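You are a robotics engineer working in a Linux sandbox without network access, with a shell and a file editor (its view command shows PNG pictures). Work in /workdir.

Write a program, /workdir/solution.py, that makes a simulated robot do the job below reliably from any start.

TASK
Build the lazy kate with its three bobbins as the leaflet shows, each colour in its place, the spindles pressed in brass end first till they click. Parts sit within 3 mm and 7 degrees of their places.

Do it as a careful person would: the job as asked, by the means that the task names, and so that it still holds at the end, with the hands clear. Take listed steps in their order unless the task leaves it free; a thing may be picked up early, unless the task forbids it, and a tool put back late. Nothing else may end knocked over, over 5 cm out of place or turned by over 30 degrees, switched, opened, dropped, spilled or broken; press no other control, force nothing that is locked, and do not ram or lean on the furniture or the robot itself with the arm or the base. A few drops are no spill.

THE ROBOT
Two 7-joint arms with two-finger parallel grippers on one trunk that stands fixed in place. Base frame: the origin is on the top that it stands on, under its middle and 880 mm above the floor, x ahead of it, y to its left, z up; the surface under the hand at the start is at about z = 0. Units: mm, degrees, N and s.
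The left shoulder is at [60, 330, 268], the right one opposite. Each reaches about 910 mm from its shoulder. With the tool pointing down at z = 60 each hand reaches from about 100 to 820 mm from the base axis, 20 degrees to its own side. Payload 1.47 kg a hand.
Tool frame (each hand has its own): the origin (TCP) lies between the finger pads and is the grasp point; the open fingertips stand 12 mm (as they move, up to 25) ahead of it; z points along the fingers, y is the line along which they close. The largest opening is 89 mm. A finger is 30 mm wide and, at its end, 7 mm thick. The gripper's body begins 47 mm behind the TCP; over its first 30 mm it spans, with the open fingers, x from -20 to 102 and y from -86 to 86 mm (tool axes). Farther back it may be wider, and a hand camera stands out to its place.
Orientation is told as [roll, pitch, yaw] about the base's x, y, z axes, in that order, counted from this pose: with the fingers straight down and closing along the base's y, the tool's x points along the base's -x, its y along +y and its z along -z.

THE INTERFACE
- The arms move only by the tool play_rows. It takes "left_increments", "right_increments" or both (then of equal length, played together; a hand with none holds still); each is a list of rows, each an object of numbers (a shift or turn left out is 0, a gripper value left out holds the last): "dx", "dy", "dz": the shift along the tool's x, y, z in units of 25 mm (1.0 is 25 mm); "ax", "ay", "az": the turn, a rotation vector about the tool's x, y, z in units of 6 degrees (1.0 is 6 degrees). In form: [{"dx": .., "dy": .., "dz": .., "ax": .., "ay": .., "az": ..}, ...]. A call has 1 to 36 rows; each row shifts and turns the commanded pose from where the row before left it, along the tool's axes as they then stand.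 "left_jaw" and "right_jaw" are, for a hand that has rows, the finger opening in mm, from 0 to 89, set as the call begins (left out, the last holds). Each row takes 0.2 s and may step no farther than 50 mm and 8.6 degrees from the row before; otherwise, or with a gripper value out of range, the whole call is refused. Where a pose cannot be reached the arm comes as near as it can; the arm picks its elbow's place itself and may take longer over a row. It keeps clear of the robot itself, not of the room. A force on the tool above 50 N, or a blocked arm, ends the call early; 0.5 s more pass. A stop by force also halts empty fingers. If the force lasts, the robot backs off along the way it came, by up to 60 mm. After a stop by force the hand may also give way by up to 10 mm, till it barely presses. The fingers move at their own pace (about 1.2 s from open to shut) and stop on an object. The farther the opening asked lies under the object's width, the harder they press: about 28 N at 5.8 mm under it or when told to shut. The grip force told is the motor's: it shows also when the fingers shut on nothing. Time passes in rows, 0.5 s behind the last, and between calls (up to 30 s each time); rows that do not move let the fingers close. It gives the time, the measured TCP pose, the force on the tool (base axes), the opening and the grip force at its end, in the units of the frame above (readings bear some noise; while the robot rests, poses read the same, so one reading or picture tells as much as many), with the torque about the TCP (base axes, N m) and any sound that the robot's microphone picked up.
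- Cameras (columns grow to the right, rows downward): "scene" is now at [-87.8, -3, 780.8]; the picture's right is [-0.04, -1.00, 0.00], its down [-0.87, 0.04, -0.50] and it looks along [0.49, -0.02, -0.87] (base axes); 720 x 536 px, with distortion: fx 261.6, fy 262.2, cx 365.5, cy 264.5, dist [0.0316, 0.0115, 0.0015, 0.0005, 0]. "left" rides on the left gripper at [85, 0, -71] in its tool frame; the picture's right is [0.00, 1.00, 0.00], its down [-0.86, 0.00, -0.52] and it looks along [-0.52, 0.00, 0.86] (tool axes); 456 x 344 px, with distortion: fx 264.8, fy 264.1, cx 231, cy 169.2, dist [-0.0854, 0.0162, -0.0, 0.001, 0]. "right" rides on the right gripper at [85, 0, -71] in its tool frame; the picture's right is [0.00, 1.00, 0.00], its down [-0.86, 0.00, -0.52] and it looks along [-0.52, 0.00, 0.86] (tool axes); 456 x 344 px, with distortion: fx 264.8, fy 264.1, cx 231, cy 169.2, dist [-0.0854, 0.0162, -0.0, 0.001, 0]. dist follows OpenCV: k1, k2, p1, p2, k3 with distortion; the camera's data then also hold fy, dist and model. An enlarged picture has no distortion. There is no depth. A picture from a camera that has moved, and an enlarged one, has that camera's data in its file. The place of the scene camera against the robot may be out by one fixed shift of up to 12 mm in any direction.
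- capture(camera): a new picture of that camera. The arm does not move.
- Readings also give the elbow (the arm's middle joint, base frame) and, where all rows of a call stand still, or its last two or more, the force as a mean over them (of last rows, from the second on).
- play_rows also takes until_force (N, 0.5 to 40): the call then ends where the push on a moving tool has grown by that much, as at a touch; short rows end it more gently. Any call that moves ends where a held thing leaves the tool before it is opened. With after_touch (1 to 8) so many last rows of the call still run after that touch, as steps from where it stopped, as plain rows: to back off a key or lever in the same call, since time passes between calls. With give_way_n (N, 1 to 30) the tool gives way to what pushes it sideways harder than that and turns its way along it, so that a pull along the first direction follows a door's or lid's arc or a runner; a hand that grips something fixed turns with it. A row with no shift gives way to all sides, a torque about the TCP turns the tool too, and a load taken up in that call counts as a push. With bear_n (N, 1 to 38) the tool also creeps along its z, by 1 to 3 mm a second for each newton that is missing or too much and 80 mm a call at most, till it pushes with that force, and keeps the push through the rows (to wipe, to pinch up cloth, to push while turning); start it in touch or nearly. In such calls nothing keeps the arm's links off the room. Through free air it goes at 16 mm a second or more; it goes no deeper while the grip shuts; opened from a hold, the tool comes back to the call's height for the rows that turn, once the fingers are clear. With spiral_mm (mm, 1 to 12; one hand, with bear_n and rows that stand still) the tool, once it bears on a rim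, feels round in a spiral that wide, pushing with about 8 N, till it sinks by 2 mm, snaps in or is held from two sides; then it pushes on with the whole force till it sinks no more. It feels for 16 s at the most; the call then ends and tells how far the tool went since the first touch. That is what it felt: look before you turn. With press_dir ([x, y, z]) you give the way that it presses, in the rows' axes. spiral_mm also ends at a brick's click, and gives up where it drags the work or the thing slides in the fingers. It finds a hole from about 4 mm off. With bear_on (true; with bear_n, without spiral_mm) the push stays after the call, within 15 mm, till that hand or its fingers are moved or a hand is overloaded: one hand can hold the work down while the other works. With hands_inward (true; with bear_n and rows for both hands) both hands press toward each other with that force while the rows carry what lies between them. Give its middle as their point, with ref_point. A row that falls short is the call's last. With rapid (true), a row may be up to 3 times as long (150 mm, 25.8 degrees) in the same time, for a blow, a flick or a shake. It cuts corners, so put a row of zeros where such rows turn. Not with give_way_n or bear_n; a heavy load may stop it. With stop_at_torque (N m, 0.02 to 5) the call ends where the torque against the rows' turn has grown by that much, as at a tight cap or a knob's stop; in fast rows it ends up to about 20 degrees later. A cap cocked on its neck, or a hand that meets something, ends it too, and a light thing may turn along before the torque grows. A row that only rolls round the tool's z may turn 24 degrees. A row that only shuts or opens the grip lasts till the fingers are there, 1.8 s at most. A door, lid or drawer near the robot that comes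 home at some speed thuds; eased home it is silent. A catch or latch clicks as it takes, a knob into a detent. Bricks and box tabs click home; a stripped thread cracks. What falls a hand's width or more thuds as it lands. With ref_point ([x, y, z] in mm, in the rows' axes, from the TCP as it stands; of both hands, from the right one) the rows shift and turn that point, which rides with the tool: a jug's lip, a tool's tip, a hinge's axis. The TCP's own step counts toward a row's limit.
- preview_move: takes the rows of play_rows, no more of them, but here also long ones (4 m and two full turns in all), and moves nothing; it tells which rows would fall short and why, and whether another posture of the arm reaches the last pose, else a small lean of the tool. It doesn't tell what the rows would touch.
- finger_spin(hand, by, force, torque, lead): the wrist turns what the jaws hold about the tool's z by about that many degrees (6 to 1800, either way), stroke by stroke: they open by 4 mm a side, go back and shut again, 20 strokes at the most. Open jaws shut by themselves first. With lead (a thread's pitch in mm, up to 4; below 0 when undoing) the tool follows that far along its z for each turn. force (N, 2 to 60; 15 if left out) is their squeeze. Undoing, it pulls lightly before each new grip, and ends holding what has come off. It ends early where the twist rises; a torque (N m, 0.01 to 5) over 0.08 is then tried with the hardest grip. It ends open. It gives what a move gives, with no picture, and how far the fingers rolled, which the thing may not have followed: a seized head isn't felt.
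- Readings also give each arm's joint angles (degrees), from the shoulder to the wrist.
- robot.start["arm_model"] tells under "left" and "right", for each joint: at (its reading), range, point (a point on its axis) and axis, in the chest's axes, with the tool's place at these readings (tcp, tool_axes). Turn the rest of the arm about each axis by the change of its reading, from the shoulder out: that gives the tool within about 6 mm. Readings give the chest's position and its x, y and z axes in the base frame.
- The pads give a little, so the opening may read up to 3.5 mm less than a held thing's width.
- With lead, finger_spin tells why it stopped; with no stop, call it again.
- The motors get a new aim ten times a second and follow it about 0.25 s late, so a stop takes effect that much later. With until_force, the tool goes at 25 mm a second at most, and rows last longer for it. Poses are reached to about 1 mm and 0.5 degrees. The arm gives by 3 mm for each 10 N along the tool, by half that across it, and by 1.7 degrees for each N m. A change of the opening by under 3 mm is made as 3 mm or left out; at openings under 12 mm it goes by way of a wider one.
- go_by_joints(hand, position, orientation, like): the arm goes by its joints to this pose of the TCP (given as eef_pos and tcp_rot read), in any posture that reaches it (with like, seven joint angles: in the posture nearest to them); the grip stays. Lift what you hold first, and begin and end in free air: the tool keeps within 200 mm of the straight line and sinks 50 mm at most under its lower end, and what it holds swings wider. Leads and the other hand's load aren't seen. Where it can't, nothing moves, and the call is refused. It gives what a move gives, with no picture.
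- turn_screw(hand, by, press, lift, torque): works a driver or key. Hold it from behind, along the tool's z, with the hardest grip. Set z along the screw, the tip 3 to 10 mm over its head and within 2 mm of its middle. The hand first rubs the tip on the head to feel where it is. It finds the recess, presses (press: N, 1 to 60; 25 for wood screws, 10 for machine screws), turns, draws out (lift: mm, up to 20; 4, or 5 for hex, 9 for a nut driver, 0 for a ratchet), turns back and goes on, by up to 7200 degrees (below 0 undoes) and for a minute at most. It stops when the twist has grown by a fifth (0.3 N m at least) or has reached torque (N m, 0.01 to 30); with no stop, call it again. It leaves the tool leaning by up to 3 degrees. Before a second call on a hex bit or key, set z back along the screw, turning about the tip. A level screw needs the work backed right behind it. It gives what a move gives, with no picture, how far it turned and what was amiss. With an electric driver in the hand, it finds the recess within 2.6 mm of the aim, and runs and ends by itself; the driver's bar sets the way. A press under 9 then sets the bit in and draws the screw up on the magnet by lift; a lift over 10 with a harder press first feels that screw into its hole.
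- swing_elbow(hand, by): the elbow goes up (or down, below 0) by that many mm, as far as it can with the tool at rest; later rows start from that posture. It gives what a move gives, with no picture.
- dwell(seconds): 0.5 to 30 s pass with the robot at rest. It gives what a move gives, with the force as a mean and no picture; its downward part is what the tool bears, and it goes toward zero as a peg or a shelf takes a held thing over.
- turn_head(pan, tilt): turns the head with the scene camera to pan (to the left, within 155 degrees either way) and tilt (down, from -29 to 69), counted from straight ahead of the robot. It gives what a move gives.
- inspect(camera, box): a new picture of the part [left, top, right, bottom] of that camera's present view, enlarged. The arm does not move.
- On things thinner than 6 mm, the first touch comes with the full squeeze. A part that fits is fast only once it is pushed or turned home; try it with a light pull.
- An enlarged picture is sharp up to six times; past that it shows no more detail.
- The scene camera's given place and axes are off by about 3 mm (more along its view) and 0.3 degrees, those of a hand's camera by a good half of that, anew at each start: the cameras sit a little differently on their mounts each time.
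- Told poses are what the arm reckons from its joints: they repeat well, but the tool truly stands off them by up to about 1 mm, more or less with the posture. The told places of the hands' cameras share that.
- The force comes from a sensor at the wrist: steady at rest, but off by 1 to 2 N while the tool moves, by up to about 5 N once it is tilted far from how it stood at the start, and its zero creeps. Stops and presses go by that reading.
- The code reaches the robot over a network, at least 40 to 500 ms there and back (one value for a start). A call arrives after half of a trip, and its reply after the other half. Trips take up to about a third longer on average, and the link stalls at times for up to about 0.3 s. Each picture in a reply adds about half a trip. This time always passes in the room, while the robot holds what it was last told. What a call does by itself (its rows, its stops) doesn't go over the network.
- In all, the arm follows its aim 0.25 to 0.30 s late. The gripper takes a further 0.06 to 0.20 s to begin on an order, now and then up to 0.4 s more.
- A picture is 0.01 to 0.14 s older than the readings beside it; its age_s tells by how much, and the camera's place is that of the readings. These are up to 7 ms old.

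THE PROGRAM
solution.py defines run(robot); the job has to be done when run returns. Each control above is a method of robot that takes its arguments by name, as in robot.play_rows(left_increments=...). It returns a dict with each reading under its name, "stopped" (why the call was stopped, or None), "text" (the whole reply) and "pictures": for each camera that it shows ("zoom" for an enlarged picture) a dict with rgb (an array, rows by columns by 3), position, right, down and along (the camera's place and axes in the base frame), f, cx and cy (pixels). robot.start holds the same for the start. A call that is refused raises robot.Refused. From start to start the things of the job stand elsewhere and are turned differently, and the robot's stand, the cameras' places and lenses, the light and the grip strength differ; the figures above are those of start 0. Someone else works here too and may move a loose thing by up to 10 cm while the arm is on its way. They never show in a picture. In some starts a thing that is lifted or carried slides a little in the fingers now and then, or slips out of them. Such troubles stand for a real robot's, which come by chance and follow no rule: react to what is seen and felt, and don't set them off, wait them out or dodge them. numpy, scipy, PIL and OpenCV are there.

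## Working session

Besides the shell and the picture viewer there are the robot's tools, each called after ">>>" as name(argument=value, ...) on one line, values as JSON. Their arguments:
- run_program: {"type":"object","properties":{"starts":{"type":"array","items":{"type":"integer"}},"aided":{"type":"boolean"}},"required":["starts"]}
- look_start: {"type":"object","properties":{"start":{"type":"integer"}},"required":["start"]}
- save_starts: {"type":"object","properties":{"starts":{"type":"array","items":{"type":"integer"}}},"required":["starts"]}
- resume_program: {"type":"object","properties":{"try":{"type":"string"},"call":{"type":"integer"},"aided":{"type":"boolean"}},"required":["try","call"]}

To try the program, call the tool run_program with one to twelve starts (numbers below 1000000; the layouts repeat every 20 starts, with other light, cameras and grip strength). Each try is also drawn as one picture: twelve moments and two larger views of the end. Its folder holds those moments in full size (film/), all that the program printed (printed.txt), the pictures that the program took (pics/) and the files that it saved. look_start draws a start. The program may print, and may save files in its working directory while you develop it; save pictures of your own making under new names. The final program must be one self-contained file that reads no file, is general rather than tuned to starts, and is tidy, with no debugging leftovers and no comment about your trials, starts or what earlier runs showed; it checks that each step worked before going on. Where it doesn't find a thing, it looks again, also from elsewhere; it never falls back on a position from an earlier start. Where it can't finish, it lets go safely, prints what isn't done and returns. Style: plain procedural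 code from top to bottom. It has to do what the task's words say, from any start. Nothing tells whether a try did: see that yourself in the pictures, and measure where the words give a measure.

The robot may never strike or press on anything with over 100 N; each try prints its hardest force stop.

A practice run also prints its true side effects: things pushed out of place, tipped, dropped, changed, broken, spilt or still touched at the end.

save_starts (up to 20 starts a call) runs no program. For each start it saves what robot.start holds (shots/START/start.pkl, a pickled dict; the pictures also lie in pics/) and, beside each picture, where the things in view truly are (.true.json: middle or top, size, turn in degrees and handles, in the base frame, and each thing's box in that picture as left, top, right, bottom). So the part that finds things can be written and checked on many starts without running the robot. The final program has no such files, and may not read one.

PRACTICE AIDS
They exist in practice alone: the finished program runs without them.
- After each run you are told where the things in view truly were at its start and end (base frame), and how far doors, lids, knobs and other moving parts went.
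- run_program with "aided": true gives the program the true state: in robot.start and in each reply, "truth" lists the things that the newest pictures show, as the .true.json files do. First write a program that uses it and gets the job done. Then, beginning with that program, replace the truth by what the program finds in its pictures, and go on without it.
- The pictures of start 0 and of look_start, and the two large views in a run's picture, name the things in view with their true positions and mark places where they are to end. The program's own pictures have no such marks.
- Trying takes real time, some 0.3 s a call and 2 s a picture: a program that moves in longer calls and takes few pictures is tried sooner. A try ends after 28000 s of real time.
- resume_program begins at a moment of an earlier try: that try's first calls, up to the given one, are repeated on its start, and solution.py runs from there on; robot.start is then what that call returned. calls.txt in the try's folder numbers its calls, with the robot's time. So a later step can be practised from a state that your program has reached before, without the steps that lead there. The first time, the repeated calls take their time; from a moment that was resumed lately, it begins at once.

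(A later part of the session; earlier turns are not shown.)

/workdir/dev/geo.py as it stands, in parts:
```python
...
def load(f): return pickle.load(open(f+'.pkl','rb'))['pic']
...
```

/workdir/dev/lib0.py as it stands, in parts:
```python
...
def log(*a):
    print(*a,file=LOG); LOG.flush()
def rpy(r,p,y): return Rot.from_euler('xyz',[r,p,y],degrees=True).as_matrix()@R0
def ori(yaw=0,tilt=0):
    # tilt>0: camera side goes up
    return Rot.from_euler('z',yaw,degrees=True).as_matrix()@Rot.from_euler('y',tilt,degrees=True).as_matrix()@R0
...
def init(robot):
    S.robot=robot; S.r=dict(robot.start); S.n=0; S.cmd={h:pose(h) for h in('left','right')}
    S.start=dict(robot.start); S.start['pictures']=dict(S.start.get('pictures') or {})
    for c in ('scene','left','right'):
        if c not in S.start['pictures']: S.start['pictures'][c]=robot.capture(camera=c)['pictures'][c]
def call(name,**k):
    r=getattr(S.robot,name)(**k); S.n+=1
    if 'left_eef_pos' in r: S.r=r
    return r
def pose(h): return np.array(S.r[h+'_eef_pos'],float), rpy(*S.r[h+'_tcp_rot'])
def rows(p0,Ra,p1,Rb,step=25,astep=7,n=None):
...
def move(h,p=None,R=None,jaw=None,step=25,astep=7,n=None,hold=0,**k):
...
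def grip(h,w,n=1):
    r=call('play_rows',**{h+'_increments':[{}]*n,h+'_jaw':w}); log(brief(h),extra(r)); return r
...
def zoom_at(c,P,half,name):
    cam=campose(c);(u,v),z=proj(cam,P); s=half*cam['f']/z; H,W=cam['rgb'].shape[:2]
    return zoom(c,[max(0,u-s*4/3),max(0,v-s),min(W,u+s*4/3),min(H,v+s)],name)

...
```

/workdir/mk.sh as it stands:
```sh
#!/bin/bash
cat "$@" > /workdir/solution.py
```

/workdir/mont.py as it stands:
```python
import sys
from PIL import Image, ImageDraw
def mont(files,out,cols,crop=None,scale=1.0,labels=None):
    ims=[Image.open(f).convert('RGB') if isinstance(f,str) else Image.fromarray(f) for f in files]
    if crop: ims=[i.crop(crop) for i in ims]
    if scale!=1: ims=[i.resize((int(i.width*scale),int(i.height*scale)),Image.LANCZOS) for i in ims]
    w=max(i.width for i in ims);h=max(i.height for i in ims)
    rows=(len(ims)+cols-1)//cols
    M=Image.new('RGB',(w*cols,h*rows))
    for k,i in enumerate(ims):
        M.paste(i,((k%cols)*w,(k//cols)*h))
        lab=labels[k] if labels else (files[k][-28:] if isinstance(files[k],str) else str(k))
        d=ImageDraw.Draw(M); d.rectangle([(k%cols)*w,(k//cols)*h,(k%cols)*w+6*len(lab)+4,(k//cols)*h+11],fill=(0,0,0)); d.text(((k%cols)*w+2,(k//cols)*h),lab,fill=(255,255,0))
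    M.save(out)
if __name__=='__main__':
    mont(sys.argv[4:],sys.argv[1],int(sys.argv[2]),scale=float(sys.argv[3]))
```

```bash
cd /workdir
cat > dev/col.py <<'E'
import sys,pickle,glob,numpy as np,cv2
sys.path.insert(0,'dev')
import matplotlib
E
python -c "import matplotlib" 2>&1; cat > dev/col.py <<'E'
import sys,pickle,glob,numpy as np,cv2,collections
np.set_printoptions(precision=2,suppress=True,linewidth=170)
def proj(c,P):
    d=np.array(P,float)-c['position']; z=d@c['along']; x=d@c['right']/z; y=d@c['down']/z
    if 'dist' in c:
        k=c['dist']; r2=x*x+y*y; f=1+k[0]*r2+k[1]*r2*r2
        x,y=x*f+2*k[2]*x*y+k[3]*(r2+2*x*x),y*f+k[2]*(r2+2*y*y)+2*k[3]*x*y
    return np.stack([c['f']*x+c['cx'],c.get('fy',c['f'])*y+c['cy']],-1)
def samp(c,P):
    q=np.round(proj(c,P)).astype(int); H,W=c['rgb'].shape[:2]
    ok=(q[:,0]>=0)&(q[:,0]<W)&(q[:,1]>=0)&(q[:,1]<H)
    if 'dist' in c and W<500: ok&=q[:,1]<190
    return cv2.blur(c['rgb'],(3,3))[q[ok,1],q[ok,0]].astype(float)
def uvl(a):
    l=np.log(a+8); return np.stack([l[:,0]-l[:,1],l[:,2]-l[:,1],l.mean(1)],-1)
rng=np.random.default_rng(0); ST=collections.defaultdict(list)
for run,off in(('011_start0',0),('011_start26',100),('011_start27',-100),('014_start41',0),('014_start42',0),('014_start43',-50),('014_start44',0)):
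    for cam,pat in(('scene','*tile?.pkl' if '011' in run else 'a_tile?.pkl'),('left','cal_left?.pkl'),('right','cal_right?.pkl')):
        D=[pickle.load(open(f,'rb')) for f in glob.glob(f'runs/{run}/{pat}')]
        if not D: continue
        S=collections.defaultdict(list)
        for d in D:
            c=d['pic']
            box=lambda x0,x1,y0,y1,z:rng.uniform([x0,y0+off,z],[x1,y1+off,z],(300,3))
            S['board'].append(samp(c,box(315,450,-400,350,12))); S['base'].append(samp(c,box(215,255,-140,70,38)))
            S['table'].append(samp(c,box(110,150,-200,200,0))); S['table2'].append(samp(c,box(485,600,60,200,0))); S['rack'].append(samp(c,box(424,428,-320,-180,32)))
            for t in d['truth'] or []:
                if t['tilt']>5 or 'spindle'==t['name'][-7:]: continue
                a=rng.uniform(0,6.28,60); r={'felt brake pad':11,'bobbin pulley':20,'bobbin end disc':18}.get(t['name'],2); z=t['foot_top_z'][1] if r>2 else t['centre'][2]
                v=samp(c,np.stack([t['centre'][0]+r*np.cos(a),t['centre'][1]+r*np.sin(a),0*a+z],-1))
                if len(v)<50: continue
                n=t['name'].split()[-1]
                if n in('pulley','disc','core'):
                    m=np.median(v,0); n=('teal' if m[0]<m[1]*.8 else 'orange' if m[0]>m[2]*1.5 else 'purple')+('_side' if n=='core' else '')
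                ST[cam[0]=='s',n,run,cam].append(np.median(uvl(v),0))
        ref=np.median(uvl(np.concatenate(S['board'])),0); print(run,cam,ref,end=' | ')
        for k in S:
            v=np.concatenate(S[k])
            if len(v): ST[cam[0]=='s',k,run,cam]+=list(np.percentile(uvl(v),[15,50,85],axis=0))
        for k in ST:
            if k[2:]==(run,cam): ST[k]=[x-ref for x in ST[k]]
    print()
for n in sorted(set(k[1] for k in ST)):
    for sc in(True,False):
        v=[x for k in ST if k[:2]==(sc,n) for x in ST[k]]
        if v: print(f'{n:12s}','scene' if sc else 'hand ',len(v),*np.percentile(v,[5,50,95],axis=0).T)
E
python dev/col.py
```

```text
Traceback (most recent call last):
  File "<string>", line 1, in <module>
    import matplotlib
ModuleNotFoundError: No module named 'matplotlib'
011_start0 scene [-0.03 -0.01  4.69] | 
011_start26 scene [-0.05  0.07  4.86] | 
011_start27 scene [-0.12  0.09  4.7 ] | 
014_start41 scene [-0.02 -0.05  4.64] | 014_start41 left [-0.01 -0.04  4.76] | 014_start41 right [ 0.03 -0.04  4.62] | 
014_start42 scene [-0.06 -0.01  4.82] | 014_start42 left [-0.05  0.01  4.91] | 014_start42 right [-0.05  0.    4.94] | 
014_start43 scene [-0.07  0.02  4.63] | 014_start43 left [-0.08  0.03  4.79] | 014_start43 right [-0.07  0.05  4.9 ] | 
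014_start44 scene [-0.08  0.04  4.74] | 014_start44 left [-0.05  0.01  4.65] | 014_start44 right [-0.08  0.05  4.85] | 
bar          scene 7 [0.15 0.39 0.43] [-0.39 -0.34 -0.1 ] [-0.73 -0.36 -0.2 ]
bar          hand  8 [0.32 0.36 0.4 ] [-0.37 -0.28 -0.23] [-0.74 -0.42 -0.29]
base         scene 21 [0.35 0.4  0.44] [-0.42 -0.37 -0.28] [-0.39 -0.29 -0.2 ]
base         hand  24 [0.28 0.37 0.42] [-0.41 -0.31 -0.2 ] [-0.34 -0.2   0.05]
board        scene 21 [-0.02  0.    0.28] [-0.32  0.    0.02] [-0.29  0.    0.14]
board        hand  24 [-0.01  0.    0.33] [-0.22  0.    0.01] [-0.34  0.    0.16]
knob         scene 27 [0.04 0.24 0.31] [-0.42 -0.36 -0.05] [-0.26  0.04  0.31]
knob         hand  1 [0.25 0.25 0.25] [-0.39 -0.39 -0.39] [0.1 0.1 0.1]
orange       scene 15 [0.45 0.51 0.55] [-0.63 -0.5  -0.37] [-0.01  0.17  0.29]
orange_side  scene 6 [0.4  0.57 0.64] [-0.74 -0.62 -0.32] [-0.3  -0.21  0.09]
orange_side  hand  2 [0.63 0.64 0.64] [-0.75 -0.73 -0.72] [-0.26 -0.22 -0.18]
pad          scene 22 [0.   0.07 0.1 ] [-0.18 -0.15 -0.01] [-0.04  0.29  0.53]
pad          hand  24 [0.08 0.09 0.1 ] [-0.18 -0.17 -0.15] [0.41 0.51 0.65]
purple       scene 16 [0.21 0.35 0.42] [-0.04  0.49  0.59] [-0.07  0.03  0.1 ]
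purple_side  scene 9 [-0.01  0.29  0.45] [0.01 0.4  0.62] [-0.42 -0.26 -0.01]
purple_side  hand  2 [0.4  0.44 0.48] [0.5  0.53 0.57] [-0.57 -0.5  -0.43]
rack         scene 21 [0.18 0.22 0.25] [-0.38 -0.31 -0.29] [-0.05  0.24  0.37]
table        scene 21 [-0.44 -0.4  -0.37] [-0.1  -0.08 -0.05] [0.03 0.21 0.3 ]
table        hand  24 [-0.4  -0.33 -0.26] [-0.08 -0.07 -0.06] [0.21 0.3  0.49]
table2       scene 21 [-0.43 -0.39 -0.36] [-0.09 -0.07 -0.05] [0.08 0.22 0.31]
teal         scene 16 [-0.75 -0.57 -0.29] [-0.04 -0.02 -0.01] [-0.19 -0.03  0.15]
teal_side    scene 6 [-1.   -0.88 -0.37] [-0.05 -0.04 -0.01] [-0.54 -0.42  0.06]
teal_side    hand  4 [-0.93 -0.87 -0.78] [-0.06 -0.06 -0.05] [-0.79 -0.59 -0.57]
```

```bash
cd /workdir
cat > dev/e9.py <<'E'
PARK={'left':([330,400,340],[47,-44,-37,128,-25,90,-161]),'right':([330,-400,340],[55,-45,-50,128,-33,90,-161])}
def park(h):
    call('go_by_joints',hand=h,position=PARK[h][0],orientation=[0,0,0],like=PARK[h][1]); S.cmd[h]=pose(h)
def path(way,n=4):
    out=[]
    for (p0,a0),(p1,a1) in zip(way,way[1:]):
        p0,p1,a0,a1=[np.array(x,float) for x in(p0,p1,a0,a1)]
        for i in range(n):
            out+=rows(p0+(p1-p0)*i/n,rpy(*(a0+(a1-a0)*i/n)),p0+(p1-p0)*(i+1)/n,rpy(*(a0+(a1-a0)*(i+1)/n)),n=1)
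    return out
def un(h,y): return (y+45)%360-45 if h=='left' else (y-45)%360-315
def run(robot):
    init(robot); park('left'); park('right')
    C=np.array([370,0,320.])
    def test(tag,P):
        a={h+'_increments':path([(PARK[h][0],[0,0,0]),(p-70*rpy(*e)[:,2],e),(p,e)]) for h,(p,e) in P.items()}
        t=call('preview_move',**a)['text']; log(tag,t.replace('\n',' | ').replace('(1 is at the shoulder)','')[:230]); return 'every' in t
    for down,up in(('left','right'),('right','left')):
        for psi in ((0,-30,-60,-90,-120,-150,180) if down=='left' else (0,30,60,90,120,150,180)):
            ed=[0,-45,un(down,psi)]; eu=[0,45,un(up,psi)]
            test(f'V down={down} psi={psi}',{down:(C-20*rpy(*ed)[:,2],ed),up:(C-45*rpy(*eu)[:,2],eu)})
    for tag,el,er in(('Lup,Rfront',[0,89,90],[89,0,0]),('Lfront,Rup',[-89,0,0],[0,89,-90]),('Lup60',[0,89,60],[89,0,-30]),('Rup60',[-89,0,30],[0,89,-60]),('Lup120',[0,89,120],[89,0,30]),('Lup,Rback',[0,89,90],[-89,0,-180])):
        test('flip '+tag,{'left':(C-18*rpy(*el)[:,2],el),'right':(C-18*rpy(*er)[:,2],er)})
    for h,s in(('left',1),('right',-1)):
        for t in(75,55,-45):
            ok=[y*s for y in range(-30,300,30) if 'every' in call('preview_move',**{h+'_increments':path([(PARK[h][0],[0,0,0]),([265,-35,260],[0,t,y*s]),([265,-35,175],[0,t,y*s])])})['text']]
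            log('knob',h,t,ok)
    for name,p,w,z in(('knob',(389,7),24,39),('disc',(355,-225),56,35),('pad',(276,-256),31,37),('post',(435,-340),20,92),('pulley',(268,214),56,35)):
        h,o,s=('left','right',-1) if name=='pulley' else ('right','left',1)
        move(h,[*p,250],ori(0),jaw=w+16,step=49); move(h,[*p,z],ori(0),step=40); grip(h,w-8); move(h,[*p,330],ori(0),step=49)
        move(h,[330,-60*s,330],ori(-90*s),step=49,astep=8.4); move(h,[330,-60*s,330],ori(-90*s,50),astep=8.4)
        if name in('knob','pulley'):
            move(o,[330,150*s,330],rpy(-30*s,0,0),step=49,astep=8.4); move(o,[400,90*s,330],rpy(-80*s,0,0),step=49,astep=8.4)
        Q=pose(h)[0]+pose(h)[1][:,2]*15
        zoom_at(o,Q,45 if name!='post' else 90,name+'_under')
        move(h,[330,-60*s,330],ori(-90*s,-10),astep=8.4); zoom_at(o,pose(h)[0]+pose(h)[1][:,2]*15,45 if name!='post' else 90,name+'_side')
        move(h,[*p,330],ori(0),step=49,astep=8.4); move(h,[*p,z+(40 if name=='post' else 20)],ori(0),step=49); move(h,[*p,z],ori(0),until_force=5); grip(h,w+16); move(h,[*p,330],ori(0),step=49)
        if name=='post': park(h); park(o)
E
./mk.sh dev/lib0.py dev/e9.py
```

```text
(no output)
```

>>> run_program(starts=[0], aided=true)

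```text
start 0: the program ran to its end; ended at 169 s after 164 calls; force stops 1, the hardest at 55 N; side effects: none; picture: runs/016_start0/film.png
truly, at the start (base frame, mm): felt brake pad middle [381.0, 72.0, 16.0], turned 70.0 degrees; bobbin pulley middle [279.0, 355.0, 20.0], turned -90.0 degrees; bobbin core middle [534.0, 115.0, 10.0], turned -85.0 degrees; bobbin end disc middle [340.0, -440.0, 18.0], turned -105.0 degrees; spindle knob middle [347.0, 130.0, 26.0], turned 70.0 degrees; felt brake pad middle [276.0, -256.0, 16.0], turned 98.0 degrees; bobbin pulley middle [363.0, 269.0, 20.0], turned 88.0 degrees; bobbin core middle [395.0, -47.0, 52.0], turned -101.0 degrees; bobbin end disc middle [355.0, -313.0, 18.0], turned -90.0 degrees; spindle knob middle [191.0, 121.0, 26.0], turned -124.0 degrees; felt brake pad middle [339.0, -96.0, 16.0], turned -80.0 degrees; bobbin pulley middle [268.0, 214.0, 20.0], turned -171.0 degrees; bobbin core middle [431.0, 370.0, 52.0], turned 31.0 degrees; bobbin end disc middle [355.0, -225.0, 18.0], turned -90.0 degrees; spindle knob middle [389.0, 7.0, 26.0], turned -87.0 degrees; top bar middle [435.0, -15.0, 17.0], turned -90.0 degrees
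truly, at the end (base frame, mm): felt brake pad middle [381.0, 72.0, 16.0], turned 70.0 degrees; bobbin pulley middle [279.0, 355.0, 20.0], turned -90.0 degrees; bobbin core middle [534.0, 115.0, 10.0], turned -85.0 degrees; bobbin end disc middle [340.0, -440.0, 18.0], turned -105.0 degrees; spindle knob middle [347.0, 130.0, 26.0], turned 70.0 degrees; felt brake pad middle [278.0, -256.0, 16.0], turned 99.0 degrees; bobbin pulley middle [363.0, 269.0, 20.0], turned 88.0 degrees; bobbin core middle [401.0, -100.0, 22.0], turned -173.0 degrees; bobbin end disc middle [355.0, -312.0, 18.0], turned -90.0 degrees; spindle knob middle [191.0, 121.0, 26.0], turned -124.0 degrees; felt brake pad middle [339.0, -96.0, 16.0], turned -80.0 degrees; bobbin pulley middle [270.0, 214.0, 20.0], turned -170.0 degrees; bobbin core middle [431.0, 370.0, 52.0], turned 31.0 degrees; bobbin end disc middle [357.0, -225.0, 18.0], turned -90.0 degrees; spindle knob middle [388.0, 7.0, 26.0], turned -87.0 degrees; top bar middle [435.0, -15.0, 17.0], turned -90.0 degrees
```

```bash
cd /workdir; grep -v "^#" runs/016_start0/log.txt | sed 's/hand would fall short//g; s/another posture of the arm reaches the last pose/AP/g' | cut -c1-200; grep -c "out of reach" runs/016_start0/log.txt; python mont.py m1.png 4 0.85 runs/016_start0/{knob,disc,pad,post,pulley}_{under,side}.png
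```

```text
V down=left psi=0 right : row 4, 5, 6 (row 4: the arm is stretched; short by 49.0 mm and 5.0 degrees; AP)
V down=left psi=-30 every row is in reach
V down=left psi=-60 every row is in reach
V down=left psi=-90 every row is in reach
V down=left psi=-120 every row is in reach
V down=left psi=-150 every row is in reach
V down=left psi=180 left : row 4, 5 (row 4: the arm is stretched; short by 53.0 mm and 23.0 degrees; AP)
V down=right psi=0 left : row 4, 5, 6 (row 4: the arm is stretched; short by 50.0 mm and 6.0 degrees; AP)
V down=right psi=30 every row is in reach
V down=right psi=60 every row is in reach
V down=right psi=90 every row is in reach
V down=right psi=120 every row is in reach
V down=right psi=150 every row is in reach
V down=right psi=180 right : row 4, 5 (row 4: the arm is stretched; short by 51.0 mm and 22.0 degrees; AP)
flip Lup,Rfront every row is in reach
flip Lfront,Rup every row is in reach
flip Lup60 every row is in reach
flip Rup60 every row is in reach
flip Lup120 every row is in reach
flip Lup,Rback every row is in reach
knob left 75 [-30, 0, 30, 60, 90, 120, 150, 180, 210, 240, 270]
knob left 55 [-30, 0, 30, 60, 90, 120, 150, 180, 210, 240, 270]
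knob left -45 [-30, 0, 30, 60, 90, 120, 150, 180, 210, 240, 270]
knob right 75 [30, 0, -30, -60, -90, -120, -210, -240, -270]
knob right 55 [30, 0, -30, -60, -90, -120, -150, -180, -210, -240, -270]
knob right -45 [30, 0, -30, -60, -90, -120, -150, -180, -210, -240, -270]
0
```

View /workdir/m1.png

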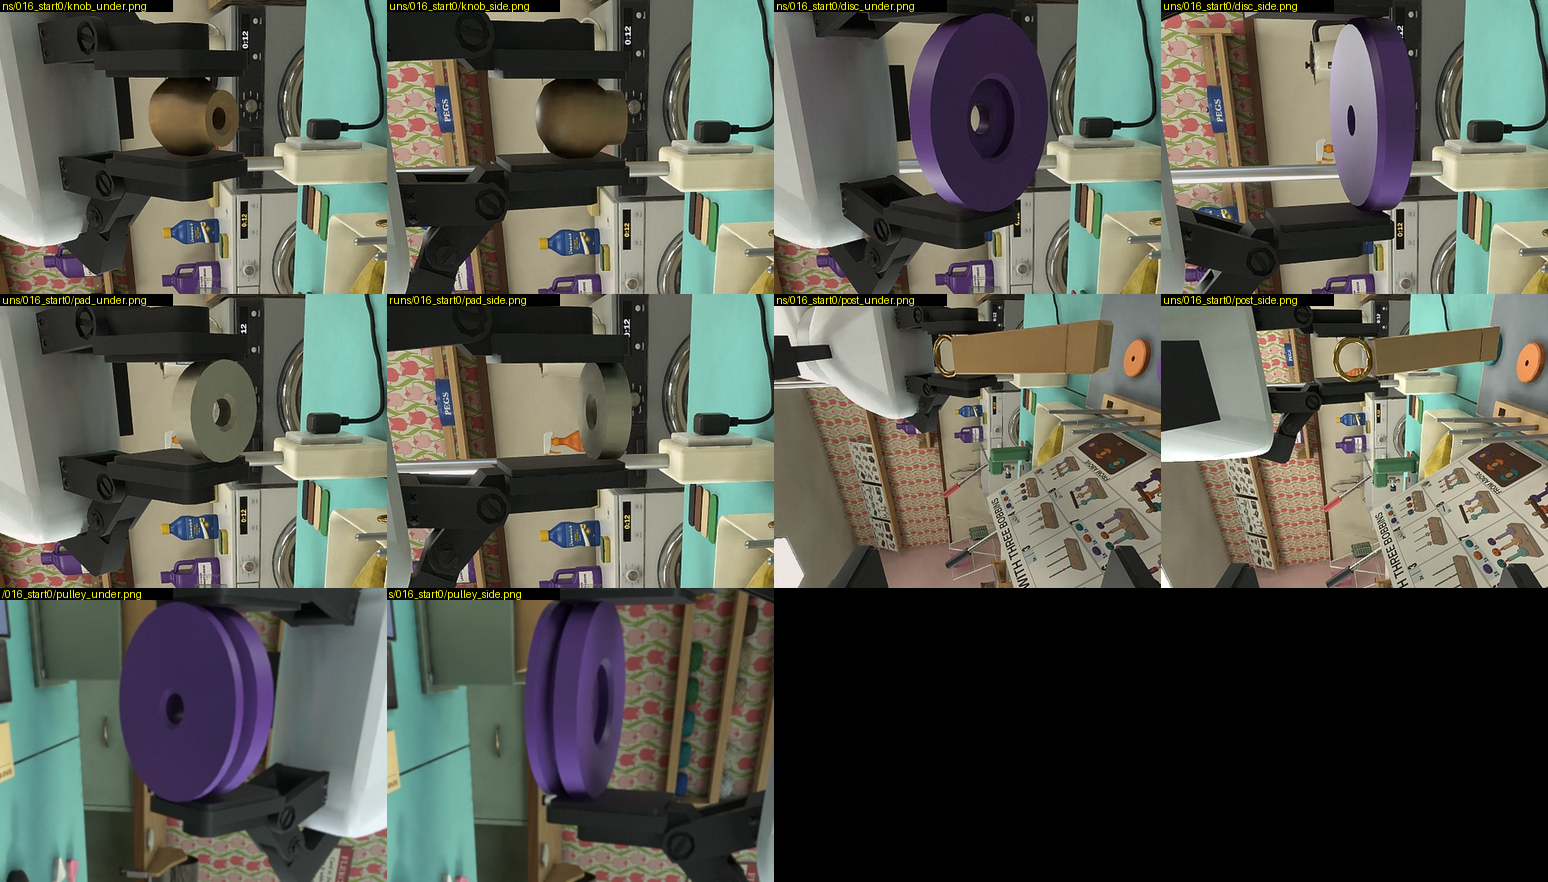

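```bash
cd /workdir; grep -n -m2 -B1 "stops so far" runs/016_start0/log.txt | cut -c1-230
cat > dev/p1.py <<'E'
"""Builds the lazy kate with its three bobbins as the leaflet shows.

The head camera finds the fixtures, the loose parts and the leaflet's colour order.
The hand cameras fit each part's edges before it is taken, while it is held and after
it is put on. Units are mm, degrees and N; a pose is a pair (position, rotation).
"""
import cv2
import numpy as np
from scipy.spatial.transform import Rotation

EYE = np.eye(3)
UP = EYE[2]
NOISE = np.random.default_rng(0).normal(size=(12, 900, 6))
STATE = {}


# ---------------------------------------------------------------- poses

def turn(axis, degrees):
    return Rotation.from_rotvec(np.multiply(axis, degrees), degrees=True).as_matrix()


def unit(v):
    return v / (np.linalg.norm(v, axis=-1, keepdims=True) + 1e-9)


def compose(a, b):
    return a[0] + a[1] @ b[0], a[1] @ b[1]


def invert(a):
    return -a[1].T @ a[0], a[1].T


def apply(pose, points):
    return pose[0] + np.asarray(points, float) @ pose[1].T


def raised(pose, by):
    return pose[0] + UP * by, pose[1]


def angle(a, b):
    return np.degrees(np.arccos(np.clip(unit(a) @ unit(b), -1, 1)))


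def grid(*axes):
    return np.stack(np.meshgrid(*axes, indexing="ij"), -1).reshape(-1, len(axes)).astype(float)


def span(low, high, step):
    return np.linspace(low, high, int(np.ceil(abs(high - low) / step)) + 1)


# ---------------------------------------------------------------- shapes
# A shape lies about its middle with z up as it is built in. It holds its edges
# (points with tangents), points on its skin, and what tells inside from outside.

def circle(radius, middle, u=EYE[0], v=EYE[1]):
    a = np.linspace(0, 2 * np.pi, int(12 + 1.3 * radius), endpoint=False)[:, None]
    return np.hstack([middle + radius * (np.cos(a) * u + np.sin(a) * v), np.cos(a) * v - np.sin(a) * u])


def line(a, b, step=4):
    a, b = np.array(a, float), np.array(b, float)
    count = max(int(np.linalg.norm(b - a) / step), 3)
    points = a + (b - a) * (np.arange(count)[:, None] + 0.5) / count
    return np.hstack([points, np.tile(unit(b - a), (count, 1))])


def frame_lines(x, y, z, corner=0, step=4, at=(0, 0, 0)):
    sides = [line([s * x, corner - y, z], [s * x, y - corner, z], step) for s in (-1, 1)]
    sides += [line([corner - x, s * y, z], [x - corner, s * y, z], step) for s in (-1, 1)]
    return np.vstack(sides) + np.r_[at, 0, 0, 0]


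def block_skin(low, high, step):
    points = grid(*[span(a, b, step) for a, b in zip(low, high)])
    return points[((points == low) | (points == high)).any(1)]


def lathe(outline, rims, walls=(), ball=None):
    """A turned part: its outline (r, z), the corners that show as rims, its straight walls."""
    outline = np.array(outline, float)
    section = np.zeros((1700, 400), np.uint8)
    cv2.fillPoly(section, [np.round(outline * 10 + (0, 850)).astype(np.int32)], 1)
    skin = []
    for a, b in zip(outline, np.roll(outline, -1, 0)):
        for r, z in np.linspace(a, b, int(np.linalg.norm(b - a) / 4) + 1, endpoint=False):
            skin += [(r * np.cos(t), r * np.sin(t), z) for t in span(0, 2 * np.pi, 4 / (r + 1))[1:]]
    return dict(edges=np.vstack([circle(r, UP * z) for r, z in rims]), skin=np.array(skin), walls=walls, ball=ball,
                section=cv2.erode(section, np.ones((7, 7), np.uint8)), half=outline[:, 1].max())


def block(x, y, low, high, edges, step=4):
    skin = block_skin([-x, -y, low], [x, y, high], step)
    return dict(edges=np.vstack(edges), skin=skin, walls=(), ball=None, box=([-x, -y, low], [x, y, high]), half=-low)


def make_shapes():
    pad = [(5.8, -4), (15.9, -4), (15.9, 4), (5.8, 4), (4.4, 2.6), (4.4, -2.6)]
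    pulley = [(5.8, -8), (28, -8), (28, -4), (24, 0), (28, 4), (28, 8), (12.6, 8), (11.2, 6.6), (11.2, 3),
              (4.4, 3), (4.4, -6.6)]
    disc = [(12.6, -5.5), (28, -5.5), (28, 2.5), (25, 5.5), (4.4, 5.5), (4.4, 0.9), (5.8, -0.5), (11.2, -0.5),
            (11.2, -4.1)]
    core = [(5.8, -40), (10.9, -40), (10.9, 40), (5.8, 40), (4.4, 38.6), (4.4, -38.6)]
    knob = [(0, -13.5), (7.8, -13.5)] + [(12 * np.cos(a), 1.5 + 12 * np.sin(a)) for a in np.radians(span(-50, 90, 14))]
    spindle = [(0, -78), (4, -78), (4, 50), (3, 50), (3, 76.5), (1.5, 78), (0, 78)]
    shapes = dict(
        pad=lathe(pad, pad[:4], [(15.9, -4, 4)]),
        pulley=lathe(pulley, pulley[:3] + pulley[4:7] + pulley[8:10], [(28, -8, -4), (28, 4, 8)]),
        disc=lathe(disc, disc[:5] + disc[6:8], [(28, -5.5, 2.5)]),
        core=lathe(core, core, [(10.9, -40, 40)]),
        knob=lathe(knob, [(7.8, -13.5), (4.4, -13.5)], [(7.8, -13.5, -8)], ball=(1.5, 12)),
        spindle=lathe(spindle, [(4, -78), (4, -58), (4, 50), (3, 76.5)], [(4, -78, 50), (3, 50, 76.5)]),
        bar=block(12, 105, -5, 5, [frame_lines(12, 105, z, 5) for z in (-5, 5)]
                  + [circle(3.5, [0, y, z]) for y in (-85, 0, 85) for z in (-5, 5)]),
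        post=block(7, 10, -58.5, 31.5, [frame_lines(7, 10, z, 0, 2) for z in (-58.5, 31.5)]
                   + [line([x, y, -58], [x, y, 31]) for x in (-7, 7) for y in (-10, 10)]
                   + [circle(r, UP * 45, EYE[1], UP) for r in (9.7, 13.5)]),
        base=block(60, 125, -13, 13, [frame_lines(60, 125, 13, 12, 8), frame_lines(7.4, 10.4, 13, 0, 2, MORTISE)]
                   + [circle(4.3, hole + UP * 13) for hole in HOLES], 6),
        rack=block(15, 97.5, -10, 10, [frame_lines(15, 97.5, z, 4, 5) for z in (-10, 10)]),
        board=block(155, 435, -6, 6, [frame_lines(155, 435, 6, 0, 14)], 30),
        leaflet=block(148.5, 210, -0.5, 0.5, [frame_lines(148.5, 210, 0.5, 0, 8)], 10))
    shapes["post"]["skin"] = np.vstack([shapes["post"]["skin"], circle(13.5, UP * 45, EYE[1], UP)[:, :3]])
    return shapes


HOLES = np.array([[20.5, 85, 0], [20.5, 0, 0], [20.5, -85, 0]])  # in the base, from left to right
MORTISE = np.array([-42.8, 0, 0])
SHAPES = make_shapes()


def is_inside(shape, points):
    if "box" in shape:
        return ((points > np.add(shape["box"][0], 0.3)) & (points < np.add(shape["box"][1], -0.3))).all(-1)
    column = np.clip(np.hypot(points[..., 0], points[..., 1]) * 10, 0, 399).astype(int)
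    return shape["section"][np.clip(points[..., 2] * 10 + 850, 0, 1699).astype(int), column] > 0


def seen_edges(shape, eye):
    """The shape's edges and outlines that show from the point eye (in its own frame)."""
    edges = [shape["edges"]]
    for radius, low, high in shape["walls"]:
        side = np.arccos(min(radius / (np.hypot(*eye[:2]) + 1e-6), 1))
        for a in np.arctan2(eye[1], eye[0]) + np.array([-side, side]):
            x, y = radius * np.cos(a), radius * np.sin(a)
            edges.append(line([x, y, low], [x, y, high], 3))
    if shape["ball"]:
        middle, radius = UP * shape["ball"][0], shape["ball"][1]
        way, near = unit(eye - middle), radius / np.linalg.norm(eye - middle)
        u = unit(np.cross(way, [0.31, 0.95, 0.02]))
        rim = circle(radius * np.sqrt(1 - near ** 2), middle + way * radius * near, u, np.cross(way, u))
        edges += [rim[rim[:, 2] > -7.5]] * 2
    edges = np.vstack(edges)
    rays = edges[:, None, :3] + unit(eye - edges[:, :3])[:, None] * np.geomspace(0.6, 90, 40)[:, None]
    return edges[~is_inside(shape, rays).any(1)]
E
cat > dev/p2.py <<'E'


# ---------------------------------------------------------------- pictures
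# Colours as log red/green, log blue/green and log brightness, against the board's grey.

COLOURS = dict(
    board=[(0, 0, 0.1), (0, 0, -0.4)],
    table=[(-0.38, -0.08, 0.22), (-0.22, -0.06, 0.45), (-0.44, -0.09, -0.1)],
    cream=[(0.08, -0.16, 0.5), (0.08, -0.17, 0.1)],
    paper=[(0.02, -0.05, 0.45)],
    wood=[(0.23, -0.33, 0.2), (0.27, -0.42, -0.1)],
    walnut=[(0.37, -0.33, -0.3), (0.27, -0.2, -0.15), (0.35, -0.3, -0.8)],
    orange=[(0.5, -0.52, 0.2), (0.62, -0.7, -0.2)],
    brass=[(0.3, -0.85, -0.1)],
    purple=[(0.35, 0.48, 0), (0.4, 0.5, -0.5), (0.2, 0.3, 0.2)],
    teal=[(-0.58, -0.02, -0.05), (-0.85, -0.04, -0.5), (-0.42, 0, -0.2)],
    black=[(0, 0, -1.3)])
SWATCHES = np.array([c for tones in COLOURS.values() for c in tones], np.float32)
SWATCH_NAMES = np.array([name for name, tones in COLOURS.items() for _ in tones])


def log_colour(rgb):
    r, g, b = cv2.split(np.log(rgb.astype(np.float32) + 8))
    return cv2.merge([r - g, b - g, (r + g + b) / 3])


def make_view(picture, camera):
    """A picture with its camera, and maps of how clearly an edge runs in which direction."""
    axes = np.array([picture["right"], picture["down"], picture["along"]]).T
    pose = np.array(picture["position"], float), Rotation.from_matrix(axes).as_matrix()
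    lens = np.array([[picture["f"], 0, picture["cx"]], [0, picture["f"], picture["cy"]], [0, 0, 1]])
    image = cv2.GaussianBlur(picture["rgb"].astype(np.float32), (0, 0), 1)
    weighted = log_colour(image + 12) * np.float32([1.5, 1.5, 1])
    gx, gy = cv2.Sobel(weighted, -1, 1, 0, scale=1 / 8), cv2.Sobel(weighted, -1, 0, 1, scale=1 / 8)
    xx, yy, xy = (gx * gx).sum(2), (gy * gy).sum(2), (gx * gy).sum(2)
    level = cv2.dilate(xx + yy, np.ones((5, 5), np.uint8)) + 6 * np.median(xx + yy) + 0.006 ** 2
    return dict(camera=camera, told=pose, lens=lens, colour=log_colour(image),
                edges={0: cv2.merge([(xx - yy) / level, 2 * xy / level])})


def camera_pose(view):
    return compose(view["told"], STATE["mount_error"][view["camera"]])


def project(view, points):
    position, axes = camera_pose(view)
    p = (points - position) @ (axes @ view["lens"].T)
    return p[..., :2] / np.maximum(p[..., 2:], 1)


def on_level(view, pixels, z):
    """Where the rays of these pixels meet the height z."""
    position, axes = camera_pose(view)
    rays = np.c_[pixels, np.ones(len(pixels))] @ np.linalg.inv(view["lens"]).T @ axes.T
    return position + rays * ((z - position[2]) / np.minimum(rays[:, 2], -1e-3))[:, None]


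def pixels_per_mm(view, point):
    return view["lens"][0, 0] / np.linalg.norm(point - camera_pose(view)[0])


def sample(image, pixels):
    return cv2.remap(image, np.float32(pixels), None, cv2.INTER_LINEAR)


def in_picture(view, pixels):
    height, width = view["colour"].shape[:2]
    return (pixels > 1).all(-1) & (pixels < (width - 2, height - 5)).all(-1)


def colour_mask(view, *names):
    if "swatch" not in view:
        colour = (view["colour"] - STATE["grey"][view["camera"]]).astype(np.float32)
        weights = np.float32([1, 1, 0.08])
        view["swatch"] = np.argmin([((colour - s) ** 2) @ weights for s in SWATCHES], 0)
    return np.isin(SWATCH_NAMES, names)[view["swatch"]].astype(np.float32)


def silhouettes(view, things, grow=2):
    mask = np.zeros(view["colour"].shape[:2], np.uint8)
    for thing in things:
        pixels = project(view, apply(thing["pose"], SHAPES[thing["kind"]]["skin"]))
        hull = cv2.convexHull(np.clip(pixels, -3000, 3000).round().astype(np.int32))
        cv2.fillPoly(mask, [hull], 1)
        cv2.polylines(mask, [hull], True, 1, 1 + int(2 * grow * pixels_per_mm(view, thing["pose"][0])))
    return mask > 0


# ---------------------------------------------------------------- fitting shapes to pictures

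def template(view, kind, pose):
    """The points of a shape's visible edges, with the direction that each has in the picture."""
    edges = seen_edges(SHAPES[kind], apply(invert(pose), camera_pose(view)[0]))
    pixels = project(view, apply(pose, edges[:, :3]))
    along = project(view, apply(pose, edges[:, :3] + 0.1 * edges[:, 3:])) - pixels
    double = 2 * np.arctan2(along[:, 1], along[:, 0])
    return edges[:, :3], -np.c_[np.cos(double), np.sin(double)], in_picture(view, pixels)


def edge_score(view, points, directions, blur):
    """How well each row of points lies on edges of these directions, from -1 to 1."""
    level = int(np.clip(np.log2(max(blur * pixels_per_mm(view, points[0, 0]), 0.5)) + 1, 0, 5))
    if level not in view["edges"]:
        sigma = 2.0 ** (level - 1)
        view["edges"][level] = cv2.GaussianBlur(view["edges"][0], (0, 0), sigma) * np.hypot(1, sigma / 1.3)
    return (sample(view["edges"][level], project(view, points)) * directions).sum(-1).mean(-1)


def placed_points(positions, rotations, points):
    return positions[:, None] + points @ rotations.transpose(0, 2, 1)


def fit(views, kind, pose, spread, axes=EYE, resting=False, stiffness=0.0):
    """The pose near this one that lies best on the pictures' edges, and its score.

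    spread is how far it may be off along and about the given axes. A resting thing
    takes its height from what it lies on.
    """
    shape, spread = SHAPES[kind], np.array(spread, float)
    free = spread > 0
    count = (120, 120, 150, 300, 500, 700, 900)[free.sum()]
    mean, root, best = np.zeros(6), np.diag(spread), pose
    for noise in NOISE:
        trials = mean + noise[:count] @ root.T
        trials[0] = mean
        rotations = Rotation.from_rotvec(trials[:, 3:] @ axes.T, degrees=True).as_matrix() @ pose[1]
        positions = pose[0] + trials[:, :3] @ axes.T
        if resting:
            positions[:, 2] = resting_height(kind, positions, rotations)
        best = positions[0], rotations[0]
        scatter = (positions[:, None] + (rotations @ shape["skin"][0])[:, None]).std(0).max()
        if scatter < 0.04:
            break
        score = -stiffness * (trials[:, free] ** 2 / spread[free] ** 2).sum(1)
        for view in views:
            points, directions, shown = template(view, kind, best)
            if shown.sum() > 10:
                points = placed_points(positions, rotations, points[shown])
                score = score + edge_score(view, points, directions[shown], 0.4 * scatter) / len(views)
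        elite = trials[np.argsort(score)[-count // 12:]]
        mean = elite.mean(0)
        values, vectors = np.linalg.eigh(1.3 * np.cov(elite.T) + 0.06 * root @ root.T)
        root = vectors * np.sqrt(np.maximum(values, 0))
    return best, np.mean([match(view, kind, best) for view in views])


def match(view, kind, pose):
    points, directions, shown = template(view, kind, pose)
    if shown.sum() <= 10:
        return 0.0
    return edge_score(view, apply(pose, points[shown])[None], directions[shown], 0)[0] * min(1, shown.mean() + 0.4)
E
cat > dev/tl.py <<'E'
import sys,pickle,glob,time,json,os
from PIL import Image
sys.path.insert(0,'/workdir')
from mont import mont
np=__import__('numpy'); np.set_printoptions(precision=2,suppress=True,linewidth=170)
def loadsrc(*parts):
    g={}
    exec(''.join(open(f'/workdir/dev/{p}.py').read() for p in parts),g); return g
def pk(f): return pickle.load(open(f if f.endswith('.pkl') else f+'.pkl','rb'))
def undist(p):
    import cv2
    if 'dist' not in p: return p
    K=np.array([[p['f'],0,p['cx']],[0,p['fy'],p['cy']],[0,0,1]]);K2=K.copy();K2[1,1]=K[0,0]
    q={k:v for k,v in p.items() if k!='dist'}; q['rgb']=cv2.undistort(p['rgb'],K,np.array(p['dist'],float),None,K2); return q
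def draw(g,view,rgb,things,s=2,box=None,col=(255,0,0)):
    import cv2
    im=cv2.resize(rgb,None,fx=s,fy=s,interpolation=cv2.INTER_CUBIC); P=[]
    for t in things:
        pts,_,ok=g['template'](view,t['kind'],t['pose']); px=(g['project'](view,g['apply'](t['pose'],pts))+.5)*s-.5; P.append(px)
        for u,v in px[ok]: cv2.circle(im,(int(round(u*8)),int(round(v*8))),8 if s>1 else 4,col,-1,cv2.LINE_AA,3)
    if box:
        P=np.vstack(P); c=(P.min(0)+P.max(0))/2; r=max((P.max(0)-P.min(0)).max()*.62,20)
        im=cv2.warpAffine(im,np.array([[1,0,r-c[0]],[0,1,r-c[1]]])*box/2/r,(box,box),flags=cv2.INTER_LINEAR)
    return im
def toolpose(g,d,h):
    from scipy.spatial.transform import Rotation as Rot
    return np.array(d['state'][h+'_eef_pos']),Rot.from_euler('xyz',d['state'][h+'_tcp_rot'],degrees=True).as_matrix()@np.diag([-1.,1,-1])
E
cat > dev/t1.py <<'E'
from tl import *
g=loadsrc('p1','p2'); globals().update(g)
STATE['mount_error']={c:(np.zeros(3),EYE) for c in('left','right','scene')}
ims=[];lab=[]
FL=np.diag([-1.,1,-1])
L=[(f'016_start0/{k}_{v}',k,'left' if k=='pulley' else 'right',z) for k,z in(('knob',13.5),('disc',17.5),('pad',21),('pulley',15),('post',17.5)) for v in('under','side')]
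L+=[('010_start0/knob0_heldz','knob','right',13),('010_start0/disc0_heldz','disc','right',17.5),('010_start0/core2_held','core','left',37),('008_start0/pad0_heldz','pad','right',22),('008_start0/pul0_heldz','pulley','left',15),('010_start0/bar_held','bar','right',21),('014_start43/sp0_held','spindle','right',35),('010_start0/post1','post','right',17.5)]
for f,k,h,z in L:
    d=pk('runs/'+f); p=undist(d['pic']); v=make_view(p,'left'); T=toolpose(g,d,h)
    pose=compose(T,(UP*z,FL@(turn(UP,90) if k=='bar' else EYE)))
    t=time.time(); q,s=fit([v],k,pose,[1.5,1.5,1.5,1,1,0],T[1],stiffness=.003)
    r=compose(invert(T),q); print(f,r[0],r[1][:,2],round(s,2),round(time.time()-t,2))
    ims.append(draw(g,v,p['rgb'],[dict(kind=k,pose=q)],2,310)); lab.append(f)
mont(ims,'m1.png',5,labels=lab)
E
PYTHONPATH=dev python dev/t1.py
```

```text
65-#133 t=110.7 right p=[435.2, -340.4, 249.9] r=[0.2, 0.1, -0.1] F=[-0.5, -0.3, 0.1] M=[0.05, -0.06, -0.01] w=35.5 g=0.1 st= err [ 0.2 -0.4 -0.1] []
66:#134 t=112.5 right p=[448.8, -337.2, 126.2] r=[3.7, -1.5, 0.0] F=[-1.3, 1.2, -1.1] M=[-0.08, -0.15, -0.03] w=38.8 g=0.1 st=(right hand): the force on the tool passed  err [13.8  2.8 34.2] ['stops so far: 1, the hardest at 55 N'
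67:#135 t=114.0 right p=[449.6, -338.3, 126.3] r=[3.2, -1.7, -0.2] F=[-0.3, 0.1, -0.1] M=[-0.01, -0.04, -0.02] w=25.5 g=27.6 st= ['stops so far: 1, the hardest at 55 N']Traceback (most recent call last):
  File "/workdir/dev/t1.py", line 2, in <module>
    g=loadsrc('p1','p2'); globals().update(g)
  File "/workdir/dev/tl.py", line 8, in loadsrc
    exec(''.join(open(f'/workdir/dev/{p}.py').read() for p in parts),g); return g
    ~~~~^^^^^^^^^^^^^^^^^^^^^^^^^^^^^^^^^^^^^^^^^^^^^^^^^^^^^^^^^^^^^^^
  File "<string>", line 7, in <module>
ModuleNotFoundError: No module named 'cv2'
```

View /workdir/m1.png

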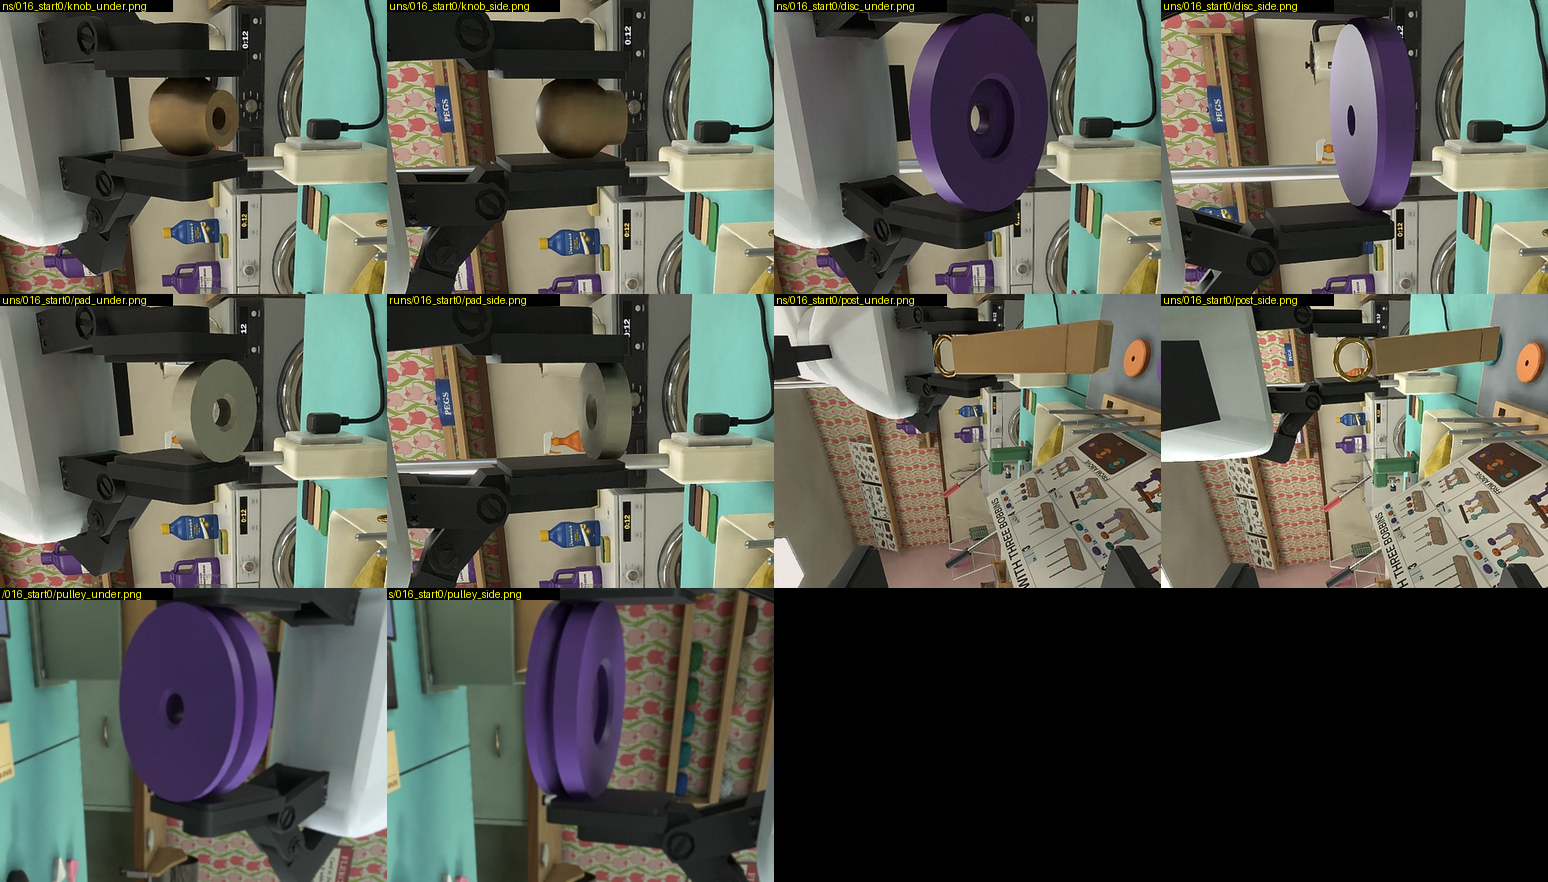

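```bash
cd /workdir; python dev/t1.py
```

```text
016_start0/knob_under [ 2.88 -1.15 15.6 ] [ 0.01 -0.   -1.  ] 0.37 0.06
016_start0/knob_side [ 5.63 -1.54 11.96] [ 0.01 -0.   -1.  ] 0.43 0.04
016_start0/disc_under [-1.69 -1.01 18.63] [ 0.01 -0.01 -1.  ] 0.46 0.09
016_start0/disc_side [-2.43 -0.8  18.94] [ 0.02 -0.01 -1.  ] 0.41 0.07
016_start0/pad_under [-4.11 -1.08 20.07] [ 0. -0. -1.] 0.28 0.05
016_start0/pad_side [-0.4  -1.54 21.77] [-0.   -0.01 -1.  ] 0.31 0.05
016_start0/pulley_under [-0.55  0.47 16.3 ] [ 0.03  0.   -1.  ] 0.53 0.08
016_start0/pulley_side [-0.43  0.67 15.28] [ 0.01 -0.01 -1.  ] 0.37 0.12
016_start0/post_under [ 0.68 -4.   16.84] [-0.02  0.02 -1.  ] 0.22 0.1
016_start0/post_side [ 1.61 -2.64 17.38] [ 0.    0.04 -1.  ] 0.22 0.1
010_start0/knob0_heldz [ 2.37  0.4  10.65] [ 0.02 -0.01 -1.  ] 0.36 0.05
010_start0/disc0_heldz [ 0.47  0.37 16.91] [ 0.01 -0.   -1.  ] 0.45 0.05
010_start0/core2_held [-6.13 -0.33 34.56] [-0.04  0.01 -1.  ] 0.31 0.07
008_start0/pad0_heldz [ 1.39  0.08 21.96] [ 0.  0. -1.] 0.23 0.05
008_start0/pul0_heldz [ 0.95  0.46 16.84] [ 0.01 -0.   -1.  ] 0.5 0.07
010_start0/bar_held [ 1.3   0.34 20.29] [ 0.01 -0.   -1.  ] 0.68 0.08
014_start43/sp0_held [-1.    1.49 38.57] [-0. -0. -1.] 0.52 0.08
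010_start0/post1 [-1.83  0.25 17.8 ] [-0.02 -0.   -1.  ] 0.47 0.07
```

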